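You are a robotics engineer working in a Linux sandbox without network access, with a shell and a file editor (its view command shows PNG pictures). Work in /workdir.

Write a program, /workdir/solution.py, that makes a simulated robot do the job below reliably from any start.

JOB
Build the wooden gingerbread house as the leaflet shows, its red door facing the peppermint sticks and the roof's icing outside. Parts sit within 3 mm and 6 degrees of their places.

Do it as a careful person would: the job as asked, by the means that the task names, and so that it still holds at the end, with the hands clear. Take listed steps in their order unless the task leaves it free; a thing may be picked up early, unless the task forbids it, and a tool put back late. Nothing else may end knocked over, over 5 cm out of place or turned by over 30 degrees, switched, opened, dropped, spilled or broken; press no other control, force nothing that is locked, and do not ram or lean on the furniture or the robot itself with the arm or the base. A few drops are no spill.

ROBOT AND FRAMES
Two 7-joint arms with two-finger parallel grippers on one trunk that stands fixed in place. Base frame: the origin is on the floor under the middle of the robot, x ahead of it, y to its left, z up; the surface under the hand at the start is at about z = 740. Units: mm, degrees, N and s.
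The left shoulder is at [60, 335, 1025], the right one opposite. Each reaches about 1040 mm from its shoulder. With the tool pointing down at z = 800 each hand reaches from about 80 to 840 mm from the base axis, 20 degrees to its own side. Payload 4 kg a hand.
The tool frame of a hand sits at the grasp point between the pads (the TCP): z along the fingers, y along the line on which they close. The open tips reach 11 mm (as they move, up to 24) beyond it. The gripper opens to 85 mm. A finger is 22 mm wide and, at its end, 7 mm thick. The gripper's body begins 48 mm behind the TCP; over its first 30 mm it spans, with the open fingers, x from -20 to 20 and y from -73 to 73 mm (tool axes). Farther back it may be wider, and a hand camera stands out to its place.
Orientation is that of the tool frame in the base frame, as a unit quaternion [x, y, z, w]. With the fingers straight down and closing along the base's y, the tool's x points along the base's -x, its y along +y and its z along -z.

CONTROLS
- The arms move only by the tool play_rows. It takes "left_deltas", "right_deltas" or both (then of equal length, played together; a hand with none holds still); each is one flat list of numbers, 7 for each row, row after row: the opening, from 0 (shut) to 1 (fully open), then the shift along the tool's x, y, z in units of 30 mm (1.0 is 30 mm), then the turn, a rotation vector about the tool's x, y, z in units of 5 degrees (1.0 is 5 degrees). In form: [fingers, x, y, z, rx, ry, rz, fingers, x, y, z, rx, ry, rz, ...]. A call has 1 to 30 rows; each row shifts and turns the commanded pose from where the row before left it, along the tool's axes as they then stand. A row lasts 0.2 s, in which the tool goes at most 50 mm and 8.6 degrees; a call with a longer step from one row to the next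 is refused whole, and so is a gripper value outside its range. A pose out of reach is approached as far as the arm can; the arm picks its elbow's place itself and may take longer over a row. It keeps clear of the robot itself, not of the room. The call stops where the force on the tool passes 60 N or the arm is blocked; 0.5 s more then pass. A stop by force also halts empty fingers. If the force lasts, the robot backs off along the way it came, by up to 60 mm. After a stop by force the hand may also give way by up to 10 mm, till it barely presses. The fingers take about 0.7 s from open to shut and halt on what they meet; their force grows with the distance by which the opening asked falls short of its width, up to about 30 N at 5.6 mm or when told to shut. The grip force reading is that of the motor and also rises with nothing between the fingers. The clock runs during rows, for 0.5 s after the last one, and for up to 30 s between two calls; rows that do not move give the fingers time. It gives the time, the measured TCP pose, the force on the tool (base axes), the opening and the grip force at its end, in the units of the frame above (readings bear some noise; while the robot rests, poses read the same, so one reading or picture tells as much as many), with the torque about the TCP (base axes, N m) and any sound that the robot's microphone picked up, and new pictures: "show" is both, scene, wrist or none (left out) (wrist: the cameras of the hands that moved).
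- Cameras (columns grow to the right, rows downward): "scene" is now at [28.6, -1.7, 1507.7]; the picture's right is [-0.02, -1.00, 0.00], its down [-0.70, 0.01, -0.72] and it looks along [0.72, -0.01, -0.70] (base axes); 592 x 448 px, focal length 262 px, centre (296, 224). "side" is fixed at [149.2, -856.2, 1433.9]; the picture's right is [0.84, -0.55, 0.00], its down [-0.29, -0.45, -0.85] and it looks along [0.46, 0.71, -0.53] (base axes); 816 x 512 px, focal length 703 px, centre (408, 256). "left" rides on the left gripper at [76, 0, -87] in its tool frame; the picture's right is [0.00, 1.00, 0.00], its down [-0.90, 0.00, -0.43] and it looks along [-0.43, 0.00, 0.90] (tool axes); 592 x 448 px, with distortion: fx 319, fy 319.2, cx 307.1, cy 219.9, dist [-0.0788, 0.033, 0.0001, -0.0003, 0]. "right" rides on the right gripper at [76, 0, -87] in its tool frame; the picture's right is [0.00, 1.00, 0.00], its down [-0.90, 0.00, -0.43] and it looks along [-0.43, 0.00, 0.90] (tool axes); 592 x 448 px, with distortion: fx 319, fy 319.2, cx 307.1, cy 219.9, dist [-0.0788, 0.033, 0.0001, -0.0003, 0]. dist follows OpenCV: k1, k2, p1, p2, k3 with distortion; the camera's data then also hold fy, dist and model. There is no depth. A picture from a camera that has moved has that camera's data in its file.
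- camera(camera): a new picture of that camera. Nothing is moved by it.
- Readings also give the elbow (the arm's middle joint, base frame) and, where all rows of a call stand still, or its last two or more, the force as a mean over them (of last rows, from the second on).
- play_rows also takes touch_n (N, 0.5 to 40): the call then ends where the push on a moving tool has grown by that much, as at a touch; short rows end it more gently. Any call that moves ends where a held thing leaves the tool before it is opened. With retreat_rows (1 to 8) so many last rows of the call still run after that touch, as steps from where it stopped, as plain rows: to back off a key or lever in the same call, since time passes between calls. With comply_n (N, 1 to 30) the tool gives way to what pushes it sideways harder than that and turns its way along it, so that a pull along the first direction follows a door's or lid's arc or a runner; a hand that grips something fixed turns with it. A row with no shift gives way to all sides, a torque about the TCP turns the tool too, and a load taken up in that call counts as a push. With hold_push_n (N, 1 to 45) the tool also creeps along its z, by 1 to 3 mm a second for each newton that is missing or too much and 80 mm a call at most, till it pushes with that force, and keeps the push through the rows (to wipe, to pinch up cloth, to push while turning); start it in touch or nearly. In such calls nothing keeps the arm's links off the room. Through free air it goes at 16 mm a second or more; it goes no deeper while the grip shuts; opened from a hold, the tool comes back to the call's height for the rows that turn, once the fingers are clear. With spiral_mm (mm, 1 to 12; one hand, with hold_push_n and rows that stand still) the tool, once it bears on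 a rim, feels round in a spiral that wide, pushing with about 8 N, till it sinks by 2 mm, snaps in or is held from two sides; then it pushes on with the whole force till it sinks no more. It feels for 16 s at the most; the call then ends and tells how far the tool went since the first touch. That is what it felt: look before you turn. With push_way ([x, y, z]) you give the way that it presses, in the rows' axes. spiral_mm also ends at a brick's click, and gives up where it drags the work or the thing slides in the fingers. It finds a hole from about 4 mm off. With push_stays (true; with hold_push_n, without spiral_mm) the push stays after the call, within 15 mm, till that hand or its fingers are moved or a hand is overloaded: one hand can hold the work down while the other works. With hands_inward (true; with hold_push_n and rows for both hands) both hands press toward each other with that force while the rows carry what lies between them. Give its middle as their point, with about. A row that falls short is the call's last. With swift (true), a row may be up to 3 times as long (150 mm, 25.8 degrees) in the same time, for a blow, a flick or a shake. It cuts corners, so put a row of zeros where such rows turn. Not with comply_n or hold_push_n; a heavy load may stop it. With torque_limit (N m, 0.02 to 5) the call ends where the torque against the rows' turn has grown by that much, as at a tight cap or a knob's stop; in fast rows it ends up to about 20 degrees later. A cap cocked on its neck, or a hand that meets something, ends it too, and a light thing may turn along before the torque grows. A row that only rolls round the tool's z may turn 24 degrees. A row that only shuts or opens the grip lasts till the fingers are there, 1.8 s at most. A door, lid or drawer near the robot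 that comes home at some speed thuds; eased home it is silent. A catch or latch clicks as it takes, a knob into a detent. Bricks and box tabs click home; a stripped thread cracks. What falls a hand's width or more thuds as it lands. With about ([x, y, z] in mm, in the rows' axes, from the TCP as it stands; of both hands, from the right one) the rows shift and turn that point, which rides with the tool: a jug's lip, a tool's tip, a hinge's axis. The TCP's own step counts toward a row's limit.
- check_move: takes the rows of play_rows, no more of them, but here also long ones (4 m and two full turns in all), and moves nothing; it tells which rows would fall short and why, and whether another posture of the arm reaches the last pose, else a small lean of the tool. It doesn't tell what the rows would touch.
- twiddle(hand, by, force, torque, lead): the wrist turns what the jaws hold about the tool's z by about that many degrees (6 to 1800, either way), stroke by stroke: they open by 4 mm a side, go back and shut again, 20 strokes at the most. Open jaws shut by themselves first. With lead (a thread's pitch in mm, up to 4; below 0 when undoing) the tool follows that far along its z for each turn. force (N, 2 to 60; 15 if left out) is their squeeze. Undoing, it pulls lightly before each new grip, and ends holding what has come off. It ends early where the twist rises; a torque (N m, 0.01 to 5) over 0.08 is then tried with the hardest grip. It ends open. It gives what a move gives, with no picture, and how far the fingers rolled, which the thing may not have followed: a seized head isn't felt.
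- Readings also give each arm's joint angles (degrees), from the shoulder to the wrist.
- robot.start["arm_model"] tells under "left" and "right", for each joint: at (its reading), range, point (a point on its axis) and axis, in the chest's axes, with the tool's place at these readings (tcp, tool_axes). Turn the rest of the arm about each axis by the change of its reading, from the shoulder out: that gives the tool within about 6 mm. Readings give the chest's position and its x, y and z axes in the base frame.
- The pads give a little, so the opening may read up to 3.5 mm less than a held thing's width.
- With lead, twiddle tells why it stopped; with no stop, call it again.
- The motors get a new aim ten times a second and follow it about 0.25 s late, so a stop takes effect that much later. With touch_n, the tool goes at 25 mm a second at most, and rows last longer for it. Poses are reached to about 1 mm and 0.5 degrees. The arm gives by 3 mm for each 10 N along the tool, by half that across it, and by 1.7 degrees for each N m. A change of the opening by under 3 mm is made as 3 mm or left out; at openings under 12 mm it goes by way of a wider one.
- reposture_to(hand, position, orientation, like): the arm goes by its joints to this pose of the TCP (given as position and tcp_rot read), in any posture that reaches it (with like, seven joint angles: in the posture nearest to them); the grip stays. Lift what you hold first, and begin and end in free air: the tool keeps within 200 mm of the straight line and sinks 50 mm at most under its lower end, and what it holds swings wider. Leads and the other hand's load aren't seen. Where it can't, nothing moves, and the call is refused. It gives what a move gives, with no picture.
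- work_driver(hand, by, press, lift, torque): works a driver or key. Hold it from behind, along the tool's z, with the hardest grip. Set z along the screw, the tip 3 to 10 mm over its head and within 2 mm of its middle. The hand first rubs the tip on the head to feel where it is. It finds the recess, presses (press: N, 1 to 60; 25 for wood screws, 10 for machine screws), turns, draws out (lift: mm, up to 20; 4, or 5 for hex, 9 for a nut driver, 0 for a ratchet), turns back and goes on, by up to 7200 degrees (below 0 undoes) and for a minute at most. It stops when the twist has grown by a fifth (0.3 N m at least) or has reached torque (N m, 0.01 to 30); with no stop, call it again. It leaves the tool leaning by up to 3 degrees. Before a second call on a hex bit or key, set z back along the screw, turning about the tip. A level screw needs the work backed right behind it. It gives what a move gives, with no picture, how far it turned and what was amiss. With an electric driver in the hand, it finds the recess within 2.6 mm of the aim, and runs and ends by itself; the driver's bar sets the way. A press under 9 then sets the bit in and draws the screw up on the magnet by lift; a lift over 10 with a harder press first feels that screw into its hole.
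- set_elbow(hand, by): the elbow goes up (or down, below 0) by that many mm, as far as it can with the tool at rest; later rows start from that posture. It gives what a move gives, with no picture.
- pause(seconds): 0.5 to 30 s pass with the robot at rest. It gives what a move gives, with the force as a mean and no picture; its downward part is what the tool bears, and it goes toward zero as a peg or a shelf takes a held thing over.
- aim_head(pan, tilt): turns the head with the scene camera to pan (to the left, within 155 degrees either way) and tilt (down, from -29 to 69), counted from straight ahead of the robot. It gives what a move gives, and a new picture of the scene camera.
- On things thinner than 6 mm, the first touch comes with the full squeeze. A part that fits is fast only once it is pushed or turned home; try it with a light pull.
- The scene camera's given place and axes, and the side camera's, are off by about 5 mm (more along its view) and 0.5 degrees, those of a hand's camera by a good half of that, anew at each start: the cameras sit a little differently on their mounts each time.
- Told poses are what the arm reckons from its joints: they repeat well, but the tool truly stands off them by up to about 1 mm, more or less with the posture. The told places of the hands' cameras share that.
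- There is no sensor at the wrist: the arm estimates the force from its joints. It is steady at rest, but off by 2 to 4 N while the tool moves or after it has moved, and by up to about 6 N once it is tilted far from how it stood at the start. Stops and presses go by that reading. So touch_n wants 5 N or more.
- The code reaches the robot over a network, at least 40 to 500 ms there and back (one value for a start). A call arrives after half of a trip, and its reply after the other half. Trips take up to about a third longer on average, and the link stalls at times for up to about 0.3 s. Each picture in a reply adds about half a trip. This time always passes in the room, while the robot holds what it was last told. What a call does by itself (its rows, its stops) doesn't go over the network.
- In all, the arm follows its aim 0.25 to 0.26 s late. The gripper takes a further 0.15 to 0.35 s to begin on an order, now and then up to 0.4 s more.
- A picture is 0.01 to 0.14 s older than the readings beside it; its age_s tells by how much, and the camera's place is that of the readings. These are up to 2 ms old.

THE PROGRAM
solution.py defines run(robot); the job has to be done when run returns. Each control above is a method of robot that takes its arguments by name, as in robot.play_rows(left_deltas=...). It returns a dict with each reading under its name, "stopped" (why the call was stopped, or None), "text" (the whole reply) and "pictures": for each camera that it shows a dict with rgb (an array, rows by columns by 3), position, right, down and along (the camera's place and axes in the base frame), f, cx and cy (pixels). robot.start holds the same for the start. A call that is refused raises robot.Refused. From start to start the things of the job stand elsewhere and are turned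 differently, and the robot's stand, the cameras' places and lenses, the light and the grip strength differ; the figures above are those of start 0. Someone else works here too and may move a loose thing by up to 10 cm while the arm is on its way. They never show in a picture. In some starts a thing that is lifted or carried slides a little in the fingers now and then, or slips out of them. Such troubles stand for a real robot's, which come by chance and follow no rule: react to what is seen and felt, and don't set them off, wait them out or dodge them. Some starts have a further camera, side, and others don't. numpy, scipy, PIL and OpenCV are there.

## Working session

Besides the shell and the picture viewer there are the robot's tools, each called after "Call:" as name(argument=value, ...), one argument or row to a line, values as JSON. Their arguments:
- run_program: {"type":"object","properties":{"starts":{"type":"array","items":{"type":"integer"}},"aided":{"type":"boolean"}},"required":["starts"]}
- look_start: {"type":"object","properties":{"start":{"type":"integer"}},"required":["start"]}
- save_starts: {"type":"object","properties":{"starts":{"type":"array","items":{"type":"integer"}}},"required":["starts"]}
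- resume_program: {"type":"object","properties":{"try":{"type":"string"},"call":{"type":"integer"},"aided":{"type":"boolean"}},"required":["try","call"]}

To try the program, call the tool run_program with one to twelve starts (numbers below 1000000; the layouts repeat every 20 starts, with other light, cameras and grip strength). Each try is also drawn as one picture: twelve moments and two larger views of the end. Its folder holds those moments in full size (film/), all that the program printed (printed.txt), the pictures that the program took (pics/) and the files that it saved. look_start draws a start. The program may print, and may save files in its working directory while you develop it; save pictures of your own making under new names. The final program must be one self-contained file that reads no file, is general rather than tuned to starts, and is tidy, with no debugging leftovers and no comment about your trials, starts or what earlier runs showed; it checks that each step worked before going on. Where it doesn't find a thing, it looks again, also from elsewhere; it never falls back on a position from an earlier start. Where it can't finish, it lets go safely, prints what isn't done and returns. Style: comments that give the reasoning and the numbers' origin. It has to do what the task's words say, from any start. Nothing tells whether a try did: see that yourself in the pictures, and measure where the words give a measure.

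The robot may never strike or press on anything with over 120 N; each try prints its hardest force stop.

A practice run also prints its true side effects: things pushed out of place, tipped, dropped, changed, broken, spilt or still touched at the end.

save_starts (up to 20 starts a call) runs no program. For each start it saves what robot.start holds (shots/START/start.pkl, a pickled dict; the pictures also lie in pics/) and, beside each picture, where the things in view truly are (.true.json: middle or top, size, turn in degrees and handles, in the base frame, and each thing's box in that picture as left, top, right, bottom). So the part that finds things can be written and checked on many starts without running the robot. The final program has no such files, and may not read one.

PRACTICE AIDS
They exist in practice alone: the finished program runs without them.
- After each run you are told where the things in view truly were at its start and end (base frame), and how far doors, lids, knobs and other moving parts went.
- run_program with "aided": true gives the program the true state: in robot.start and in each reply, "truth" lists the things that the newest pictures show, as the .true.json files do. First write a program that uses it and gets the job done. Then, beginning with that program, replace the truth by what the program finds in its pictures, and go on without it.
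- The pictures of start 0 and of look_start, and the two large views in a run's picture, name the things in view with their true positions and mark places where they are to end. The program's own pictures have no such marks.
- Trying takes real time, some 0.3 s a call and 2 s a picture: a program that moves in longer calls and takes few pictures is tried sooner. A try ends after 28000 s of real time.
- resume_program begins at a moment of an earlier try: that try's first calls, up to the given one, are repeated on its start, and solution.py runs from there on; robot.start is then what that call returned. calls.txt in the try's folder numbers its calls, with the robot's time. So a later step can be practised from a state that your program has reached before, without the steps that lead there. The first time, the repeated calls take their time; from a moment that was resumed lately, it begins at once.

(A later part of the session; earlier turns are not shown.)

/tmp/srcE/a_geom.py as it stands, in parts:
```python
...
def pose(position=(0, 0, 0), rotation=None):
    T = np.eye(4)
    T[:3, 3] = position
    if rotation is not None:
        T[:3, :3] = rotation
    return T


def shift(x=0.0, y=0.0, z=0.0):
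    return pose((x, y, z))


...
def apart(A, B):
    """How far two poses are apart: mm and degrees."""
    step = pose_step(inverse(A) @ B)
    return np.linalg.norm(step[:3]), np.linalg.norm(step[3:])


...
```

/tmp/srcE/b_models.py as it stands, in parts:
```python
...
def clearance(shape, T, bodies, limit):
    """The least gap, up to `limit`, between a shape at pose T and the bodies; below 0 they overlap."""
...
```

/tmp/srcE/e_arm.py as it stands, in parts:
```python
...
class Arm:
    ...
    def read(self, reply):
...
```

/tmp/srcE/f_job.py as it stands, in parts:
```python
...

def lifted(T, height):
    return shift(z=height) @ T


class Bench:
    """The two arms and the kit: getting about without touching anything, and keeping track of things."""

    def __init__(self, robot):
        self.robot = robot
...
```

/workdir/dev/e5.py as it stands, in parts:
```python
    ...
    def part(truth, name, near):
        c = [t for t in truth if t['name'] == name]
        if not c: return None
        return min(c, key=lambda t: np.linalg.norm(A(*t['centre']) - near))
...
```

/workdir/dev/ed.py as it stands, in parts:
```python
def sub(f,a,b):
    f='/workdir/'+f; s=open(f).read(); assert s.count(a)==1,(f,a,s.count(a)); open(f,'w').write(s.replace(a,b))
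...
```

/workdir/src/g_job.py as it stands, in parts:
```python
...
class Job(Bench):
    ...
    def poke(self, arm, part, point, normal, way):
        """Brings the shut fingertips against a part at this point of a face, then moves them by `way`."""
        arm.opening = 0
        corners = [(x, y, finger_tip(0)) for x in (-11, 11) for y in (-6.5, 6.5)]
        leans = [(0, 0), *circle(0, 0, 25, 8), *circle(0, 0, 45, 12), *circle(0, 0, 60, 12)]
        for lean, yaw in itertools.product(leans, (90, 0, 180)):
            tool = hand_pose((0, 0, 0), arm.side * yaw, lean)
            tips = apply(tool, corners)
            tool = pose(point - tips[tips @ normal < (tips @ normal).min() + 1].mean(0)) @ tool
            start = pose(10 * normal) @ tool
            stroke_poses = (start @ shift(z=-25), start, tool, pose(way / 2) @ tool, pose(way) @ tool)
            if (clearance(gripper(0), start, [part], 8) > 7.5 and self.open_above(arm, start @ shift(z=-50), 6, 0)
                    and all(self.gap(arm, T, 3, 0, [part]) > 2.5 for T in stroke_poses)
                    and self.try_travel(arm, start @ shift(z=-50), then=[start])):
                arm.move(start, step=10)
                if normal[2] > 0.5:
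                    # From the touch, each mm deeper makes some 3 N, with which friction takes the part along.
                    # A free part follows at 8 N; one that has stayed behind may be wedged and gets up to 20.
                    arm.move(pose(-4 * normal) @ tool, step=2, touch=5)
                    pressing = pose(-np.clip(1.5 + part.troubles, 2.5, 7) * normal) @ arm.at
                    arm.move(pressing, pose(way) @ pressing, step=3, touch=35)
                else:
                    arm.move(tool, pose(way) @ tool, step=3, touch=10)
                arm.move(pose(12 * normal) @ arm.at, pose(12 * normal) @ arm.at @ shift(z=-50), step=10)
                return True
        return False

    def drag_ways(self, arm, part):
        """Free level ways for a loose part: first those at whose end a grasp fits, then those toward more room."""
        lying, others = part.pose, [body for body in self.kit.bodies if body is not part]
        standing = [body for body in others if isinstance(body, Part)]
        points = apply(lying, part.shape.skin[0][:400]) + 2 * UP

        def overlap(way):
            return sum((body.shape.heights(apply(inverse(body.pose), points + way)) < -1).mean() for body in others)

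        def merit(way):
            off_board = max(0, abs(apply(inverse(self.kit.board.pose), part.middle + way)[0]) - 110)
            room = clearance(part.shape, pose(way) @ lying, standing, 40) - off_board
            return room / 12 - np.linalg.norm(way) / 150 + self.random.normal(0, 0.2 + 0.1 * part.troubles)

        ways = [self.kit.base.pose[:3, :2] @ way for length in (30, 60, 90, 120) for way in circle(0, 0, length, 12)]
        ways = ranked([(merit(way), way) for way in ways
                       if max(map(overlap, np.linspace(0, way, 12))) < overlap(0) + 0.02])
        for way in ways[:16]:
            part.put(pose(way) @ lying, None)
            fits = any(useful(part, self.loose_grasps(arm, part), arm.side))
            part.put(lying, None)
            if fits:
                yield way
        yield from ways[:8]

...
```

```bash
cd /workdir && cat src/e_arm.py; cat dev/t65.py; cat dev/ed.py
```

```text
# ---------------------------------------------------------------- moving

class Trouble(Exception):
    """A step didn't go as planned; the caller looks again and decides what to do."""


class Shortfall(Trouble):
    """From its present posture the arm can't get to its aim."""


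class Failure(Exception):
    """The job can't be finished."""


def hand_pose(position, yaw, lean=(0, 0)):
    """Fingers down, turned by `yaw` about the vertical, then leaned by a level rotation vector."""
    return pose(position) @ turn(*lean) @ turn(z=yaw) @ FINGERS_DOWN


class Arm:
    """One arm with its gripper and its camera."""

    # A posture well inside all joint ranges, elbow up and outward (the two arms read alike
    # in mirrored postures). With the elbow straight up the arm may flip over at its shoulder.
    POSTURE = [-15.0, 38.0, -55.0, 95.0, 32.0, 65.0, 55.0]
    # The camera in the tool's frame, as the robot's description gives it.
    CAMERA = shift(76.2, 0, -86.9) @ turn(y=-25.45) @ turn(z=90)

    def __init__(self, robot, name):
        self.robot, self.name = robot, name
        self.side = 1 if name == 'left' else -1
        self.hand = Body('hand', gripper(85), np.eye(4))
        # Corrections: of the arm's base, of the camera's mount and colours, and of the tool's told position.
        self.world, self.mount, self.white, self.offset = np.eye(4), np.eye(4), vec(200, 200, 200), np.zeros(3)
        self.load = self.grasp = None
        self.is_wound_up = True     # its joints may be far from POSTURE
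        self.backdrop = None        # what the elbow has to keep off
        self.model = robot.start['arm_model'][name]
        self.chest = pose(robot.start['chest position'], np.transpose(robot.start['chest axes']))
        self.read(robot.start)
        self.opening = self.width

    @property
    def at(self):
        return self.hand.local

    def read(self, reply):
        self.width = reply[self.name + '_grip_width']
        self.joints = np.array(reply[self.name + '_joint angles'])
        self.hand.local = self.world @ pose(self.offset + reply[self.name + '_position'],
                                            Rotation.from_quat(reply[self.name + '_tcp_rot']).as_matrix())
        self.hand.shape = gripper(int(np.clip(round(self.width), 0, 85)))
        if self.load and self.width < self.grasp.width - 4:      # the pads give by up to 3.5 mm
            part, self.load = self.load, None
            part.put(part.pose, None)
            part.state = 'lost'
            raise Trouble('the %s slipped out of the fingers' % part.name)
        return reply

    def steps(self, waypoints, step, swing):
        """Poses along straight lines through the waypoints, at most `step` mm and `swing` degrees apart."""
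        poses = [self.at]
        for goal in waypoints:
            way, about = goal[:3, 3] - poses[-1][:3, 3], pose_step(inverse(poses[-1]) @ goal)[3:]
            count = int(max(1, np.ceil(np.linalg.norm(way) / step), np.ceil(np.linalg.norm(about) / swing)))
            poses += [pose(share * way) @ poses[-1] @ turn(*share * about) for share in np.arange(1, count + 1) / count]
        return poses[1:]

    def deltas(self, poses):
        """One row to each pose. They count from the measured pose, which makes up for what the tool lags behind."""
        steps = (pose_step(inverse(A) @ B) for A, B in zip([self.at, *poses], poses))
        return {self.name + '_deltas': [float(value) for step in steps
                                        for value in (min(1, self.opening / 85), *step[:3] / 30, *step[3:] / 5)]}

    def can_follow(self, waypoints, then=(), at_ease=True):
        """Whether the arm gets through the waypoints, which may be thinned out, and on through the poses `then`."""
        if at_ease and not self.stays_at_ease([*waypoints, *then]):
            return False
        poses = self.steps([*waypoints[::-(len(waypoints) // 12 + 1)][::-1], *then], 400, 80)
        return 'would fall short' not in self.robot.check_move(**self.deltas(poses[:30]))['text']

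    def linkage(self, joints):
        """At these joint angles: a point on each joint's axis, the axes, and the tool's pose."""
        T, points, axes = self.chest, [], []
        for point, axis, angle in zip(vec(*self.model['point']), vec(*self.model['axis']), joints - self.model['at']):
            points.append(apply(T, point))
            axes.append(T[:3, :3] @ axis)
            T = T @ pose(point) @ turn(*axis * angle) @ pose(-point)
        return np.array(points), np.array(axes), T @ pose(self.model['tcp'], np.transpose(self.model['tool_axes']))

    def solve(self, joints, goal, rise=0):
        """The joint angles at the goal, coming from these. The arm turns its joints as little as it can, so a
        pseudo-inverse foretells them to a degree or two, as long as none of them comes to its end.
        With `rise` the elbow also goes up by so many mm, in the one way that leaves the tool at rest."""
        height = self.linkage(joints)[0][3, 2] + rise
        for _ in range(6 if rise else 2):
            points, axes, tool = self.linkage(joints)
            miss = pose_step(inverse(tool) @ goal).reshape(2, 3) @ tool[:3, :3].T
            rates = np.c_[np.radians(np.cross(axes, tool[:3, 3] - points)), axes].T
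            joints = joints + np.clip(np.linalg.pinv(rates) @ miss.ravel(), -20, 20)
            if rise:
                idle = np.linalg.svd(rates)[2][-1]
                climb = np.radians(np.cross(axes[:3], points[3] - points[:3]))[:, 2] @ idle[:3]
                joints = joints + idle * np.clip((height - points[3, 2]) / climb, -8, 8)
        return joints

    def excess(self, joints):
        """How far the worst joint is past its end; below 0 if all are inside their ranges."""
        low, high = np.transpose(self.model['range'])
        return max(*joints - high, *low - joints)

    def elbow_gap(self, joints):
        """How far the elbow is from the backdrop. To keep a joint from
        passing its end, the arm swings its elbow, by up to 5 mm for each degree."""
        elbow = apply(inverse(self.backdrop.pose), self.linkage(joints)[0][3:4])
        return self.backdrop.shape.heights(elbow)[0] - 5 * max(self.excess(joints), 0)

    def foresee(self, joints, poses):
        """The postures at these poses, for as long as the elbow has room. It is 55 mm
        in radius; where it is too near the wall already, it may at least go no nearer."""
        least, postures = min(90, self.elbow_gap(joints) - 3), []
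        for goal in poses:
            joints = self.solve(joints, goal)
            if self.elbow_gap(joints) < least:
                break
            postures.append(joints)
        return postures

    def safe_stretch(self, poses):
        """As many of the poses as leave the elbow room; where there are none, the elbow is first swung up and in."""
        for _ in range(4):
            if count := len(self.foresee(self.joints, poses)):
                return poses[:count]
            self.read(self.robot.set_elbow(hand=self.name, by=40))
        self.is_wound_up = True
        raise Shortfall('the %s elbow would meet the wall' % self.name)

    def stays_at_ease(self, waypoints):
        """Whether no joint comes to its end on this way and the wrist doesn't flip over; from such
        postures the arm may find no way back. Where it is strained already, it must get no worse."""
        poses, postures = [self.at, *self.steps(waypoints, 30, 7.5)], [self.joints]
        for _ in range(8):      # the elbow is swung as in safe_stretch
            postures += self.foresee(postures[-1], poses[len(postures):])
            if len(postures) == len(poses):
                strain = [max(self.excess(joints) + 3, 8 - joints[5]) for joints in postures]
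                return max(strain) <= max(0, strain[0] + 1)
            postures[-1] = self.solve(postures[-1], poses[len(postures) - 1], 40)
        return False

    def move(self, *waypoints, step=40.0, swing=7.5, touch=None):
        """Goes through the waypoints. With `touch` (N) it stops at a touch and then gives True."""
        poses, options = self.steps(waypoints, step, swing), dict(touch_n=touch) if touch else {}
        while poses:
            stretch = self.safe_stretch(poses[:30])
            stopped = self.read(self.robot.play_rows(**self.deltas(stretch), **options))['stopped']
            self.is_wound_up |= self.joints[1] < 12 or self.joints[5] < 0      # shoulder or wrist about to flip over
            if stopped and "row's line" in stopped:
                return True
            if stopped:
                raise Trouble(stopped)
            mm, degrees = apart(self.at, stretch[-1])
            if mm > 15 or degrees > 5:
                self.is_wound_up = True
                raise Shortfall('the %s hand fell short of its aim' % self.name)
            poses = poses[len(stretch):]
            poses[:1] = self.steps(poses[:1], step, swing)      # what it lags must not make the next row too long
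        return False

    def grip(self, opening):
        self.opening = opening
        self.move(self.at)

    def reposture(self, goal):
        self.read(self.robot.reposture_to(hand=self.name, position=goal[:3, 3].tolist(), like=self.POSTURE,
                                          orientation=Rotation.from_matrix(goal[:3, :3]).as_quat().tolist()))
        self.is_wound_up = False

    def look(self):
        """A picture, once the arm has stopped creeping. The camera's told pose repeats to 0.1 mm
        in any posture and the tool's only to 1 mm, so the tool's pose is taken from the camera's."""
        self.read(self.robot.pause(seconds=0.5))
        view = View(self.robot.camera(camera=self.name)['pictures'][self.name], self.mount, self.white, self.world)
        tool = view.told @ inverse(self.CAMERA)
        self.offset = self.offset + tool[:3, 3] - self.at[:3, 3]
        self.hand.local = tool
        return view

    def yaw_and_lean(self, T):
        """The arguments of hand_pose for T. The last joint can't pass its stop, which it meets when the
        hand is turned some 35 degrees inward from yaw 0, so yaw counts on from there."""
        axis = np.cross(-UP, T[:3, 2])
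        lean = unit(axis) * np.degrees(np.arctan2(np.linalg.norm(axis), -T[2, 2]))
        level = turn(*-lean) @ T @ FINGERS_DOWN
        yaw = np.degrees(np.arctan2(level[1, 0], level[0, 0]))
        return self.side * ((self.side * yaw + 40) % 360 - 40), lean[:2]

    def outward_yaw(self, T):
        """The yaw toward the arm's own side; at 90 the last joint is at ease and the camera on the outside."""
        return self.side * self.yaw_and_lean(T)[0]

    def between(self, A, B, mm=400, degrees=30):
        """Poses from A to B, at most so far apart, that turn the way which the last joint allows."""
        (yaw_a, lean_a), (yaw_b, lean_b) = self.yaw_and_lean(A), self.yaw_and_lean(B)
        way = B[:3, 3] - A[:3, 3]
        count = int(max(np.linalg.norm(way) / mm, np.linalg.norm([yaw_b - yaw_a, *(lean_b - lean_a)]) / degrees)) + 1
        return [hand_pose(A[:3, 3] + s * way, yaw_a + s * (yaw_b - yaw_a), lean_a + s * (lean_b - lean_a))
                for s in np.arange(count + 1) / count]


def calibrate(arm, base, sightings):
    """Finds how a hand's camera sits on its mount, and with that where the base is.

    The base stands level and still while the hand turns and leans over it. A sighting is a view,
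    the base's pose as fitted to that view alone, and the fit's information.
    """
    start = base.pose
    unseen = np.diag([0.15 ** 2] * 3 + [0.04 ** 2] * 3)     # scatter of the told camera poses

    def misses(x):
        out = [x[:3] / 4, x[3:6] / 0.4, pose_step(start @ step_pose(x[6:]))[3:5] / 0.02]
        for view, seen, information in sightings:
            expected = view.pose @ inverse(view.told @ step_pose(x[:6])) @ start @ step_pose(x[6:])
            root = np.linalg.cholesky(np.linalg.inv(information + np.eye(6) * 1e-3) + unseen)
            out.append(np.linalg.solve(root, pose_step(inverse(seen) @ expected)))
        return np.concatenate(out)

    x = least_squares(misses, np.zeros(12), loss='soft_l1').x
    arm.mount = step_pose(x[:6])
    base.put(start @ step_pose(x[6:]), None)
    return abs(misses(x)[8:]).max()
import sys,os
os.environ['V']='1'
sys.argv=['x',sys.argv[1] if len(sys.argv)>1 else '/workdir/src']; __name__='x'
exec(open('/workdir/dev/fake.py').read())
np.set_printoptions(precision=1)
rng=np.random.default_rng(0)
r,job=setup(rng,(399,0)); kit=job.kit; p=kit.parts[10]
for o in kit.parts[:10]: o.parent,o.local,o.state=kit.base,o.place,'placed'
T=turn(y=14); p.put(pose(vec(353.5,-66.5,815)-apply(T,p.shape.middle))@T,None); p.state='loose'; p.troubles=1
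others=[b for b in kit.bodies if b is not p]
print([(b.name,round(clearance(p.shape,p.pose,[b],10),1)) for b in others if clearance(p.shape,p.pose,[b],10)<10])
arm=job.right
fg=job.fitting_grasps(arm,p); print(len(fg),collections.Counter(g.width for m,g in fg))
for m,g in fg[:40:2]:
    tool=p.pose@g.pose; y,l=arm.yaw_and_lean(tool)
    sp=[round(min(job.gap(arm,tool@shift(z=-b),5,o,[p]) for b in(3,12,25,50)),1) for o in(g.width+11,g.width+6)]
    snag=min(clearance(p.shape,pose(s*way_out(p,g))@p.pose,others,0) for s in(.4,.7,1))
    print('%.1f w%.0f'%(m,g.width),apply(g.pose,(0,0,finger_tip(g.width))),'yaw %.0f'%y,l,sp,'snag %.1f'%snag,job.open_above(arm,tool@shift(z=-50),6,g.width+6))
G=job.loose_grasps(arm,p); print(len(G))
try: job.fetch(p)
except Trouble as e: print(e)
print(p.state,p.middle)
def sub(f,a,b):
    f='/workdir/'+f; s=open(f).read(); assert s.count(a)==1,(f,a,s.count(a)); open(f,'w').write(s.replace(a,b))
def cut(f,a,z,b):
    """replaces from a up to (not including) z"""
    f='/workdir/'+f; s=open(f).read(); assert s.count(a)==1,(f,a,s.count(a)); i=s.index(a); j=s.index(z,i+len(a)) if z else len(s); open(f,'w').write(s[:i]+b+s[j:])
A,B,C,D,E,F,G=('src/'+n for n in ('a_geom.py','b_models.py','c_vision.py','d_kit.py','e_arm.py','f_job.py','g_job.py'))
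```

```bash
cd /workdir && sed -n 120,176p src/b_models.py; sed -n 284,346p src/b_models.py; sed -n 252,290p src/g_job.py
```

```text
    def paint_over(self, points, paints):
        x, y, z = points.T
        phase = (z - self.start - self.period * np.arctan2(y, x) / np.pi) % self.period
        paints[(phase < self.width) & (z > self.low) & (z < self.high)] = PAINT['stripe']


class Shape:
    """Convex solids with prints on them."""

    def __init__(self, solids, prints=(), spacing=1.5):
        self.solids, self.prints, self.spacing = solids, prints, spacing
        self.corners = np.vstack([s.corners for s in solids])
        self.low, self.high = self.corners.min(0), self.corners.max(0)
        self.middle = (self.low + self.high) / 2
        self.radius = np.linalg.norm(self.corners - self.middle, axis=1).max()

    def edges(self):
        """Points along all edges and the direction at each; and for flat prints the face's normal, else zeros."""
        pieces = [(*along(piece.lines, self.spacing), piece.normal) for piece in (*self.solids, *self.prints)]
        return np.vstack([np.c_[points, ways, np.tile(normal, (len(ways), 1))] for points, ways, normal in pieces])

    def frame(self):
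        """Points along the solids' edges: where two convex solids meet, an edge of one is in the other."""
        points = along([line for solid in self.solids for line in solid.lines], max(3, self.radius / 40))[0]
        points = np.vstack([self.corners, points])
        return points[np.unique(np.round(points / 2), axis=0, return_index=True)[1]]

    def skin(self):
        """Points strewn over the outside, one for each SKIN square mm, with their normals and paints."""
        random = np.random.default_rng(0)
        pieces = []
        for solid in self.solids:
            hull = ConvexHull(solid.corners)
            facets = solid.corners[hull.simplices]
            areas = np.linalg.norm(np.cross(facets[:, 1] - facets[:, 0], facets[:, 2] - facets[:, 0]), axis=1)
            chosen = random.choice(len(areas), int(hull.area / SKIN), p=areas / areas.sum())
            points = (facets[chosen] * random.dirichlet((1, 1, 1), len(chosen))[..., None]).sum(1)
            pieces.append((points, hull.equations[chosen, :3], np.full(len(chosen), solid.paint)))
        points, normals, paints = (np.concatenate(column) for column in zip(*pieces))
        for figure in self.prints:
            figure.paint_over(points, paints)
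        outside = random.permutation(np.flatnonzero(self.heights(points + 0.2 * normals) > 0))
        return points[outside], normals[outside], paints[outside]

    def heights(self, points):
        """How far each point is outside (a little too little off corners); below 0 it is inside."""
        return np.min([(s.planes[:, :3] @ points.T + s.planes[:, 3:]).max(0) for s in self.solids], axis=0)

    def gap(self, points, limit):
        """How near these points come, if nearer than `limit`."""
        reach = max(limit, 0)
        points = points[((points > self.low - reach) & (points < self.high + reach)).all(1)]
        return min(limit, self.heights(points).min()) if len(points) else limit

def finger_tip(opening):
    """How far the tips reach beyond the TCP: each finger swings on a link of 57.5 mm."""
    return np.sqrt(57.5 ** 2 - (opening / 2 - 5.7) ** 2) - 33.3


@functools.lru_cache(maxsize=None)
def gripper(opening):
    """The hand in the tool's frame: pads and finger links, then palm, wrist and camera."""
    y, tip = opening / 2, finger_tip(opening)
    knuckle = vec(y + 7.5, tip - 44.5)
    heel = knuckle + (18, -6.5)
    crank = vec(30.6, -83.8)
    swing = np.radians(46) * (1 - opening / 85)
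    crank_end = crank + 31.8 * vec(np.cos(swing - 0.13), np.sin(swing - 0.13))
    pieces = [(rectangle(y, y + 6.5, tip - 37.5, tip), 11),
              (rectangle(y + 6.5, y + 10.5, tip - 37.5, tip - 8), 8),
              ([(y + 1.5, tip - 37.5), (y + 10.5, tip - 30), heel + (6, 3), heel + (3, -6), (y + 1.5, tip - 50)], 13.5),
              link(vec(13.2, -77.8), knuckle, 12, 39), link(crank_end, heel, 12, 27), link(crank, crank_end, 14, 27)]
    solids = [prism('hand', np.array(outline, float) * (side, 1), -half, half)
              for outline, half in pieces for side in (1, -1)]
    solids += [box('hand', (-16, 16), (-24, 24), (-100, -49)), box('hand', (-30, 30), (-38, 38), (-100, -75)),
               turned('hand', (39, -135), (39, -97), sides=10), turned('hand', (48, -340), (48, -135), sides=10),
               box('hand', (-57, -33), (-15, 15), (-122, -80)), box('hand', (30, 83), (-47, 47), (-160, -133)),
               box('hand', (63, 98), (-15, 15), (-118, -88))]
    return Shape(solids, spacing=1)


@functools.lru_cache(maxsize=None)
def knuckles(opening):
    """The hand without its two fingers' ends; this much of it is modelled only to some 4 mm."""
    return Shape(gripper(opening).solids[4:])


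class Body:
    """A shape that stands somewhere, on its own or on (or in the hand of) another body."""

    def __init__(self, name, shape, local, parent=None):
        self.name, self.shape, self.local, self.parent = name, shape, local, parent

    @property
    def pose(self):
        return self.local if self.parent is None else self.parent.pose @ self.local

    def put(self, T, parent):
        """Going by way of six numbers keeps rounding errors from piling up in the rotation."""
        self.parent = parent
        self.local = step_pose(pose_step(T if parent is None else inverse(parent.pose) @ T))

    @property
    def middle(self):
        return apply(self.pose, self.shape.middle)


def clearance(shape, T, bodies, limit):
    """The least gap, up to `limit`, between a shape at pose T and the bodies; below 0 they overlap."""
    back = inverse(T)
    for body in bodies:
        relative = back @ body.pose
        middle = apply(relative, body.shape.middle)
        if np.linalg.norm(middle - np.clip(middle, shape.low, shape.high)) < body.shape.radius + max(limit, 0):
            limit = shape.gap(apply(relative, body.shape.frame), limit)
            limit = body.shape.gap(apply(inverse(relative), shape.frame), limit)
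    return limit
            Fit(part, views, self.kit.bodies, (1, 1, 1, 1, 1, 1), part.pose @ pose(part.shape.middle))
            # The giver's views tell how the part is turned; where it is for the taker, the taker's own tell better.
            Fit(part, views[1:], self.kit.bodies, (1, 1, 0.5, 0.1, 0.1, 0.1), part.pose @ grasp.pose @ shift(z=15))
            check_room()
            self.take(taker, part, grasp)
        except Trouble:
            taker.move(taker.at @ shift(z=-60))
            raise
        giver.load = None
        giver.grip(held.opening)
        giver.move(giver.at @ shift(z=-25), step=6)
        giver.move(giver.at @ shift(z=-50))
        self.measure_hold(taker, [self.look(giver), self.look(taker)])
        self.park(giver)

    def measure_hold(self, arm, views):
        """How the part sits in the fingers. It lies flat between the pads, so the views only have to tell the rest."""
        part, before = arm.load, arm.load.pose
        round_part = 1.5 if part.is_round else 0.2
        fit = Fit(part, views, self.kit.bodies, (0.6, 0.1, 1, round_part / 3, 1.5, round_part), arm.at @ shift(z=15))
        if fit.match < 0.5:
            part.put(before, arm.hand)

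    # ------------------------------------------------------------ placing

    def look_at_load(self, arm):
        """Looks at the base and at how the part sits in the fingers; gives how far it has slid down.

        From the hand's camera a slide looks much like a shift sideways, and a turn of a degree
        is within the view's error; so the part counts as unmoved unless a move fits clearly better.
        """
        part, view = arm.load, self.look(arm)
        held, rated = part.pose, []
        across = arm.at[:3, 1]
        down = unit(np.cross(np.cross(across, -UP), across))        # the steepest way along the pads
        frame = pose(apply(arm.at, (0, 0, 12)), np.c_[np.cross(across, down), across, down])
        moves = [(0, 0, 0.25), (0, 0, 1.5), *((0, slide, 1) for slide in (4, 8, 12, 16))]
        if part.kind == 'gable':        # it is held so deep that it can slide to the ground, which drags it aside
            moves += [(aside, ROOM - 1, 1) for aside in range(-21, 22, 7)]
```

```bash
cd /workdir && cat src/d_kit.py; cat src/a_geom.py | head -30; cat dev/drop3.py; cat dev/dbg.py
```

```text
# ---------------------------------------------------------------- the kit

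BASE_Z = 774.0      # first guess of the base's top: table 740, pastry board 14, base 20
HOUSE_X = 30.0      # the middle of the house, on the base


class Part(Body):
    """A part of the house. It starts at `seat` on its block; `place` is its pose on the base."""

    def __init__(self, name, kind, shape, block, seat, place):
        super().__init__(name, shape, seat, block)
        self.kind, self.block, self.seat, self.place = kind, block, seat, place
        self.is_round = kind in ('stick', 'gumdrop')
        # The turns about its own upright after which it looks the same.
        self.turns = range(0, 360, 15) if self.is_round else (0,) if kind == 'roof' or 'door' in name else (0, 180)
        self.state = 'waiting'      # then held and placed; after a fall, lost and then loose
        self.is_pinpointed = False  # while loose: seen closely, and not touched since
        self.troubles = 0
        self.earlier_troubles = 0   # those from before it was last picked up

    def off(self, home):
        """How far its middle is from where it would be at this pose, and how far it is turned: mm and degrees."""
        mm = np.linalg.norm(self.middle - apply(home, self.shape.middle))
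        if self.is_round:
            upright = self.pose[:3, 2] @ home[:3, 2]
            return mm, np.degrees(np.arccos(min(1, abs(upright) if self.kind == 'stick' else upright)))
        return mm, min(apart(self.pose, home @ turn(z=yaw))[1] for yaw in self.turns)


def roof_place(side, slope=SLOPE):
    """A roof panel with its foot in the hooks of one side (1 is the left), at this slope."""
    return (shift(HOUSE_X, side * HOOK[0], HOOK[1]) @ turn(z=-90 * side) @ turn(y=90 - SLOPE)
            @ shift(z=PLATE * np.sin(np.radians(slope - SLOPE))) @ turn(y=SLOPE - slope) @ shift(-PLATE / 2, 0, TAB))


class Kit:
    """The base, the two slotted blocks and the parts, in the order of the leaflet's steps.

    The base's x axis points from the sticks' holes to the house, so the door looks along -x.
    `where` is the base's pose; the blocks' poses are first guesses, which the pictures then correct.
    """

    def __init__(self, where):
        self.base = Body('snow base', snow_base(), where)
        self.board = Body('board', Shape([box('board', (-160, 160), (-380, 380), (-14, 0))]), where @ shift(10, 0, -20))
        self.table = Body('table', Shape([box('table', (-210, 600), (-1500, 630), (-40, 0))]), shift(z=-14), self.board)
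        # The leaflets lean back somewhere behind the board, and a wall runs along the table's left end.
        leaflets = Solid('room', *([(220, y, 0), (280, y, 260), (500, y, 260), (500, y, 0)] for y in (-900, 150)))
        side_wall = box('room', (-900, 600), (630, 700), (-40, 1200))
        self.backdrop = Body('backdrop', Shape([leaflets, side_wall]), np.eye(4), self.board)
        left = Body('left block', slotted_block(
            [slot(x, 0, 6.8, width) for x, width in ((105, 60.8), (55, 60.8), (5, 44.8), (-45, 44.8))]
            + [slot(-100, y, 6.8, 16.8) for y in (-40, 40)]), where @ shift(10, 250, -2))
        right = Body('right block', slotted_block(
            [slot(105, 0, 6.8, 125.8), slot(55, 0, 6.8, 125.8), slot(-5, 0, 16.8, 14.8)]
            + [circle(-45, y, 6.4) for y in (-55, 55)]
            + [circle(-100, y, 4.4) for y in (-55, 0, 55)]), where @ shift(10, -250, -2))
        self.holders = [self.base, left, right]
        self.parts = [
            Part('window gable', 'gable', gable(False), left, shift(105), shift(75)),
            Part('door gable', 'gable', gable(True), left, shift(55), shift(-15)),
            Part('right wall', 'wall', wall(), left, shift(5), shift(HOUSE_X, -50) @ turn(z=-90)),
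            Part('left wall', 'wall', wall(), left, shift(-45), shift(HOUSE_X, 50) @ turn(z=-90)),
            Part('right roof panel', 'roof', roof(), right, shift(55), roof_place(-1)),
            Part('left roof panel', 'roof', roof(), right, shift(105), roof_place(1)),
            Part('chimney', 'chimney', chimney(), right, shift(-5), shift(HOUSE_X, 0, 108.5)),
            Part('left stick', 'stick', stick(), right, shift(-45, 55), shift(-47, 32)),
            Part('right stick', 'stick', stick(), right, shift(-45, -55), shift(-47, -32)),
            Part('left tree', 'tree', tree(), left, shift(-100, -40), shift(-22, 98)),
            Part('right tree', 'tree', tree(), left, shift(-100, 40), shift(-22, -98)),
            Part('red gumdrop', 'gumdrop', gumdrop('red'), right, shift(-100, -55), shift(-76, 80)),
            Part('yellow gumdrop', 'gumdrop', gumdrop('yellow'), right, shift(-100, 55), shift(-80, 0)),
            Part('green gumdrop', 'gumdrop', gumdrop('green'), right, shift(-100, 0), shift(-76, -80))]

    def on(self, holder):
        return [part for part in self.parts if part.parent is holder]

    @property
    def bodies(self):
        """Everything whose place is known."""
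        known = [part for part in self.parts if part.state != 'lost']
        return [self.table, self.backdrop, self.board, *self.holders, *known]


# ---------------------------------------------------------------- grasps

class Grasp(typing.NamedTuple):
    """The tool's pose in a part's frame, the opening to come with, and the width between the pads."""
    pose: np.ndarray
    opening: float
    width: float
    for_placing: bool = False


def placing_grasps(part, side):
    """How the hand of this side holds a part to place it: from above, in each of its like turns."""
    height, aside, tilt, opening, width = dict(
        gable=(98, 0, 0, 32, 6), wall=(58, 0, 0, 26, 6), tree=(58, 0, 0, 26, 6),
        roof=(66, 22, 0, 26, 6),            # beside the notch
        chimney=(50, 0, 0, 50, 30),
        stick=(50, 7, -14, 30, 12),         # for these the hand leans back from the roof's overhang
        gumdrop=(30.5, 4, -12, 36, 21))[part.kind]
    tool = FINGERS_DOWN @ turn(y=tilt) @ shift(aside)
    return [Grasp(shift(z=height) @ turn(z=yaw + 90 * side) @ tool, opening, width, True) for yaw in part.turns]


def pinches(part):
    """Where a part has two parallel faces: a pose midway between them, with y across them, and their distance."""
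    across = dict(x=turn(z=90), y=turn(), z=turn(x=90))
    listed = dict(
        gable=[(0, 0, -6, 'y', 60)],
        wall=[(0, 0, -6, 'y', 44), (0, 0, 27, 'z', 78), (0, 30, 33, 'z', 66), (0, -30, 33, 'z', 66),
              (0, 0, 22, 'y', 81.8)],
        tree=[(0, 0, -6, 'y', 16), (0, 0, 0, 'y', 23.6)],
        roof=[*((5.5, y, 27.5, 'z', 8) for y in (-25, 0, 25)),
              *((0, y, 29.5, 'z', 83) for y in (-56, -40, -24, 24, 40, 56)), (0, 0, 24, 'z', 72)],
        chimney=[(0, 0, -4, 'x', 16), (0, 0, -4, 'y', 14), (0, 0, 30, 'x', 29.6), (0, 0, 24, 'y', 32),
                 (0, 0, 19.75, 'z', 63.5)],
        stick=[(0, 0, z, 'y', 12) for z in (-4, 8, 24, 40)] + [(0, 0, 17.75, 'z', 59.5)],
        gumdrop=[(0, 0, -6, 'y', 8), (0, 0, 7, 'y', 21.5), (0, 0, 4.5, 'z', 32)])[part.kind]
    if part.kind in ('gable', 'wall', 'tree', 'roof'):
        listed += [(0, y, z, 'x', PLATE) for y in range(-54, 55, 18) for z in range(-4, 110, 18)
                   if (part.shape.heights(np.insert(circle(y, z, 4, 4), 0, 0, 1)) < 0).all()]
    spins = [0]
    if part.is_round:       # level across it as it lies, a little off that, and square to it
        spins = np.degrees(np.arctan2(part.pose[2, 1], part.pose[2, 0])) + vec(0, 20, -20, 90)
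    return [(turn(z=spin) @ shift(x, y, z) @ across[axis], width) for x, y, z, axis, width in listed
            for spin in (spins if axis == 'y' else spins[:1])]


def shallow_grasps(part):
    """Tool poses all round each pinch, with the fingertips only just at it, and the pinch's width."""
    return [(middle @ turn(y=angle) @ shift(aside, 0, -finger_tip(width)), width) for middle, width in pinches(part)
            for angle in range(0, 360, 15) for aside in ((0,) if width == PLATE else (0, -6.5, 6.5, -9, 9))]


def hold(part, tool, width):
    """How many square mm of the part both pads would bear on; 0 if the fingers would meet it elsewhere first."""
    pad = np.mgrid[-10:11:2, 0:1, -36.5:0:1.5].reshape(3, -1).T + (0, 0, finger_tip(width))
    bearing = [part.shape.heights(apply(tool, pad + (0, side * (width / 2 - 0.8), 0))) < 0 for side in (1, -1)]
    area = 2 * 1.5 * np.all(bearing, 0).sum()
    free = area and clearance(gripper(round(width + 4)), tool @ shift(z=finger_tip(width) - finger_tip(width + 4)),
                              [Body(part.name, part.shape, np.eye(4))], 2) > 1.1
    return area * free


def way_out(part, grasp):
    """The first move with a part that was loose: back the way the hand came, or out of a hole that it stands in."""
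    way = part.pose[:3, 2] if grasp.for_placing else -(part.pose @ grasp.pose)[:3, 2]
    return way * (22 if way[2] > 0.99 else 50)


def room_between(first, second):
    """The gap between two hands, while the second comes to take a part from the first and the first then leaves."""
    holder = [Body('hand', gripper(round(opening)), first.pose) for opening in (first.width, first.opening)]
    return min(clearance(gripper(round(opening)), second.pose @ shift(z=-back), holder, 12)
               for opening, back in ((second.width, 0), (second.opening, 0), (second.opening, 20)))


def takeovers(part, grasp, side):
    """The placing grasps with which the hand of this side can take the part from this grasp, the roomiest first."""
    options = placing_grasps(part, side)[::2 if part.is_round else 1]
    return ranked([(room, option) for option in options if (room := room_between(grasp, option)) > 3])


def room_to_take_over(part, grasp, side):
    """The most room, up to 12 mm, that the hand of this side would have; -3 if it can't take the part for placing."""
    if grasp.for_placing:
        return 12
    options = takeovers(part, grasp, side)
    return room_between(grasp, options[0]) if options else -3


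def stopgaps(part, grasp, side):
    """Grasps with which the other hand can hold the part meanwhile, so that the hand of this side can take it anew."""
    def is_handy(tool):
        """About square to the first hand, and from the part's side, so that its top stays free."""
        return -0.6 < tool[:3, 2] @ grasp.pose[:3, 2] < 0.1 and -0.1 < tool[2, 2] < 0.6

    def has_room(option):
        alone = [Body(part.name, part.shape, np.eye(4))]
        return (clearance(gripper(round(option.opening)), option.pose, alone, 3) > 2.5
                and room_between(grasp, option) > 4 and takeovers(part, option, side))

    options = [Grasp(tool @ shift(z=8) @ turn(z=roll), min(85, width + 16), width)
               for tool, width in shallow_grasps(part) for roll in (0, 180) if width < 70 and is_handy(tool)]
    options = ranked([(area, option) for option in options if (area := hold(part, option.pose, option.width)) > 30])
    return list(itertools.islice(filter(has_room, options), 4))


def useful(part, grasps, side):
    """Those of this side's grasps from which the part can be placed, at once or after passing between the hands."""
    return (grasp for grasp in grasps
            if grasp.for_placing or takeovers(part, grasp, -side) or stopgaps(part, grasp, side))
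"""Builds the wooden gingerbread house.

The program knows the kit's shapes and the leaflet's steps, and keeps a model of where everything
is. The head's camera finds the snow base roughly; both hands' cameras are calibrated on it, and
from then on the model is corrected, before each grasp and each insertion, by fitting its edges to
the hands' pictures. Each part is drawn out of its block, lowered into its place till it touches,
and looked at afterwards. A part that has slipped or been moved is searched for, picked up as it
lies and, if need be, passed between the hands till it is held the right way.
"""
import contextlib
import functools
import itertools
import typing

import cv2
import numpy as np
from scipy.optimize import least_squares
from scipy.spatial import ConvexHull
from scipy.spatial.transform import Rotation


# ---------------------------------------------------------------- poses
# A pose is a 4 x 4 matrix; lengths are in mm and angles in degrees.

def vec(*values):
    return np.array(values, float)


def unit(v):
    return v / np.maximum(np.linalg.norm(v, axis=-1, keepdims=True), 1e-9)

# ======== dev only: practice drops
RNG = np.random.default_rng(int(time.time() * 1e6) % 2 ** 32)
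DROP = set()
_travel = Job.travel
def _travel2(s, arm, goal, stay_high=False):
    if arm.load and arm.load.name in DROP:
        DROP.discard(arm.load.name)
        w = s.routes(arm, goal)[0][:-1]
        k = int(RNG.integers(1, len(w)))
        poses = arm.steps(w[:k + 1], 22, 7.5)
        if len(poses) > 25: arm.move(*poses[:-25], step=23); poses = poses[-25:]
        d = arm.deltas(poses); rows = d[arm.name + '_deltas']
        for r in range(max(0, len(rows) - 21), len(rows), 7): rows[r] = (arm.grasp.width + 8) / 85
        part = arm.load; arm.load = None
        arm.read(s.robot.play_rows(**d))
        arm.grip(arm.grasp.width + 12)
        part.put(part.pose, None); part.state = 'lost'
        log('PRACTICE DROP', part.name, k, len(w), part.middle - s.kit.base.pose[:3, 3])
        raise Trouble('practice drop')
    return _travel(s, arm, goal, stay_high)
Job.travel = _travel2
_names = [p.name for p in Kit(np.eye(4)).parts]
DROP.update([*RNG.choice(_names[:-3], 2, replace=False), *RNG.choice(_names[-3:], 2, replace=False)])
print('practice drops:', ', '.join(n for n in _names if n in DROP))

# ======== dev only: logging
import sys, traceback
LOG = open('log.txt', 'w')
CTX = dict(truth=None, t=0, n=0)
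def log(*a):
    print('[%d %.0f]' % (CTX['n'], CTX['t']), *a, file=LOG); LOG.flush()
_dump = Rec._dump
def _dump2(s, x):
    _dump(s, x); n, kw, r = x
    if n != 'start': CTX['n'] += 1
    if isinstance(r, dict):
        CTX['t'] = r.get('time_s', CTX['t'])
        if r.get('truth') and r.get('pictures'): CTX['truth'] = r['truth']
        if r.get('stopped') and "row's line" not in r['stopped']: log('STOPPED', r['stopped'])
        snd = [l for l in r.get('text', '').split('\n') if 'sound' in l or 'heard' in l]
        if snd: log('SOUND', snd)
        if n == 'check_move' and 'would fall short' in r['text']: log('CHECK', r['text'][:300].replace('\n', ' | '))
Rec._dump = _dump2
def truth_of(b):
    key = {'wall': 'side wall', 'roof': 'roof', 'stick': 'stick', 'tree': 'tree'}.get(getattr(b, 'kind', ''), 'slotted' if 'block' in b.name else b.name)
    c = [t for t in CTX['truth'] or [] if key in t['name']]
    if not c: return ''
    t = min(c, key=lambda t: np.linalg.norm(t['centre'] - b.middle))
    return 'truth-model %s yaw %s tilt %s' % (t['centre'] - b.middle, t['yaw'], t['tilt'])
_fit = Fit.__init__
QUIET = [0]
def _fit2(s, body, *a, **k):
    _fit(s, body, *a, **k)
    if not QUIET[0]: log('   fit', body.name, 'match %.2f n %d' % (s.match, s.count), s.step, truth_of(body))
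Fit.__init__ = _fit2
_move = Arm.move
def _move2(s, *w, **k):
    r = _move(s, *w, **k)
    log('   move', s.name, k.get('touch') or '', 'TOUCH' if r else '', 'at', s.at[:3, 3], 'err', s.at[:3, 3] - w[-1][:3, 3], '%.2f' % apart(s.at, w[-1])[1], 'w', s.width, 'q', s.joints.round().astype(int))
    return r
Arm.move = _move2
def _wrap(name):
    f = getattr(Job, name)
    def g(s, *a, **k):
        log(name, *[x.name for x in a if hasattr(x, 'name')])
        t = time.process_time()
        try:
            r = f(s, *a, **k)
        except (Trouble, s.robot.Refused) as e:
            log('TROUBLE in', name, e); raise
        if isinstance(r, (bool, np.bool_, float)): log('  ->', name, r)
        if time.process_time() - t > 8: log('  cpu', name, '%.0f' % (time.process_time() - t))
        return r
    setattr(Job, name, g)
for _n in ('calibrate', 'pick', 'insert', 'lay_roof', 'look_at_load', 'take', 'fetch', 'poke', 'drag', 'hand_over', 'measure_hold', 'straighten',
           'inspect', 'find', 'look_closely', 'verify', 'set_down', 'loose_grasps'): _wrap(_n)
_cal = calibrate
def calibrate(arm, base, s):
    r = _cal(arm, base, s); log('MOUNT', arm.name, pose_step(arm.mount), 'base', pose_step(base.pose), 'worst %.1f' % r, arm.white); return r
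_best = best_fit
def best_fit(part, *a):
    QUIET[0] += 1
    try: f = _best(part, *a)
    finally: QUIET[0] -= 1
    log('   best', part.name, 'match %.2f n %d' % (f.match, f.count), 'at', part.middle, 'tilt %.0f' % np.degrees(np.arccos(np.clip(part.pose[2, 2], -1, 1))), truth_of(part))
    return f
_take = Job.take
def _take2(s, arm, part, grasp):
    y, l = arm.yaw_and_lean(part.pose @ grasp.pose)
    log('   GRASP', 'w %.0f/%.0f tip %s yaw %.0f lean %s' % (grasp.width, grasp.opening, apply(grasp.pose, (0, 0, finger_tip(grasp.width))).round(), y, l.round()), 'placing' * grasp.for_placing)
    return _take(s, arm, part, grasp)
Job.take = _take2
_job_init = Job.__init__
def _job_init2(s, robot):
    _job_init(s, Rec(robot))
Job.__init__ = _job_init2
_run = run
def run(robot):
    try:
        _run(robot)
    except Exception as e:
        log('CRASH', traceback.format_exc()); print('CRASH', repr(e)[:200])
    finally:
        print('time %.0f calls %d' % (CTX['t'], CTX['n']))
SAMPLES = []
def _hook(name, kind):
    f = getattr(Job, name)
    def g(s, *a, **k):
        views = f(s, *a, **k)
        part = a[3] if len(a) > 3 else CTX.get('sought')
        if part is not None and sum(o['name'] == part.name for o in SAMPLES) < 4:
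            SAMPLES.append(dict(call=CTX['n'], name=part.name, kind='close' if len(a) > 3 else 'far', calls=[v.call for v in views],
                                cal=(a[0].mount, a[0].white, a[0].world), cam=a[0].name,
                                hands=[[(h.pose, w) for h, w in zip(v.hands, v.widths)] for v in views],
                                bodies=[(b.name, b.pose, getattr(b, 'state', None)) for b in (s.kit.board, *s.kit.holders, *s.kit.parts)]))
            pickle.dump(SAMPLES, open('locs2.pkl', 'wb'))
        return views
    setattr(Job, name, g)
_hook('look_round', '')
_look = Job.look
def _look2(s, arm):
    v = _look(s, arm); v.call = CTX['n']; v.widths = [a.width for a in s.arms]; return v
Job.look = _look2
_find = Job.find
def _find2(s, part):
    CTX['sought'] = part
    try: return _find(s, part)
    finally: CTX['sought'] = None
Job.find = _find2
_safe = Arm.safe_stretch
def _safe2(s, poses):
    n = CTX['n']; r = _safe(s, poses)
    if len(r) < len(poses) or CTX['n'] > n: log('ELBOW', s.name, len(r), len(poses), 'raised', CTX['n'] - n, 'gaps', round(s.elbow_gap(s.joints)), s.joints)
    return r
Arm.safe_stretch = _safe2
_clear = Job.step_clear
def _clear2(s, arm):
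    at = arm.at; _clear(s, arm)
    if arm.at is not at: log('SIDESTEP', arm.name, arm.at[:3, 3] - at[:3, 3], arm.load and arm.load.name)
Job.step_clear = _clear2
```

```bash
cd /workdir && python - <<'EOF'
exec(open('/workdir/dev/ed.py').read())
sub(G,"""            stroke_poses = (start @ shift(z=-25), start, tool, pose(way / 2) @ tool, pose(way) @ tool)
""","""            stroke_poses = (start @ shift(z=-25), start, *(pose(step) @ tool for step in strides(way, 10)))
""")
sub(G,"""        def merit(way):
            off_board""","""        def presses(way):
            \"\"\"Whether it would push on another part; after each trouble it may brush one a little more.\"\"\"
            gaps = [clearance(part.shape, pose(step) @ lying, standing, 2) for step in strides(way, 4)]
            return min(gaps) < gaps[0] - 0.5 * part.troubles - 0.2

        def merit(way):
            off_board""")
sub(G,"""                       if max(map(overlap, np.linspace(0, way, 12))) < overlap(0) + 0.02])""",
"""                       if max(map(overlap, strides(way, 8))) < overlap(0) + 0.02 and not presses(way)])""")
sub(F,"""def lifted(T, height):
    return shift(z=height) @ T
""","""def lifted(T, height):
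    return shift(z=height) @ T


def strides(way, length):
    \"\"\"Points along a straight way, from its start to its end, at most `length` apart.\"\"\"
    return np.linspace(0, way, int(np.linalg.norm(way) / length) + 2)
""")
EOF
time python dev/t65.py 2>&1 | tail -30
```

```text
[('snow base', np.float64(0.1)), ('right roof panel', np.float64(1.8)), ('right stick', np.float64(3.7))]
2 Counter({6.0: 2})
1.1 w6 [ 0.   2.2 30.8] yaw -278 [60.4  8.4] [np.float64(1.5), np.float64(3.1)] snag 0.0 True
      grasps 2 [(6.0, False), (6.0, False)] 0
2
   fetch ['right tree'] [-42.2  19.7 -60.   99.5  17.9  71.2  67.8] [-42.4  19.6 -59.9  99.6  17.9  71.2  67.9] [(array([-45.5, -66.5,  41. ]), array([ 2.,  0., 10.]))] 2s
      grasps 2 [(6.0, False), (6.0, False)] 0
held [ 359.5 -109.8  839.3]
real	0m3.311s
user	0m3.226s
sys	0m0.064s
```

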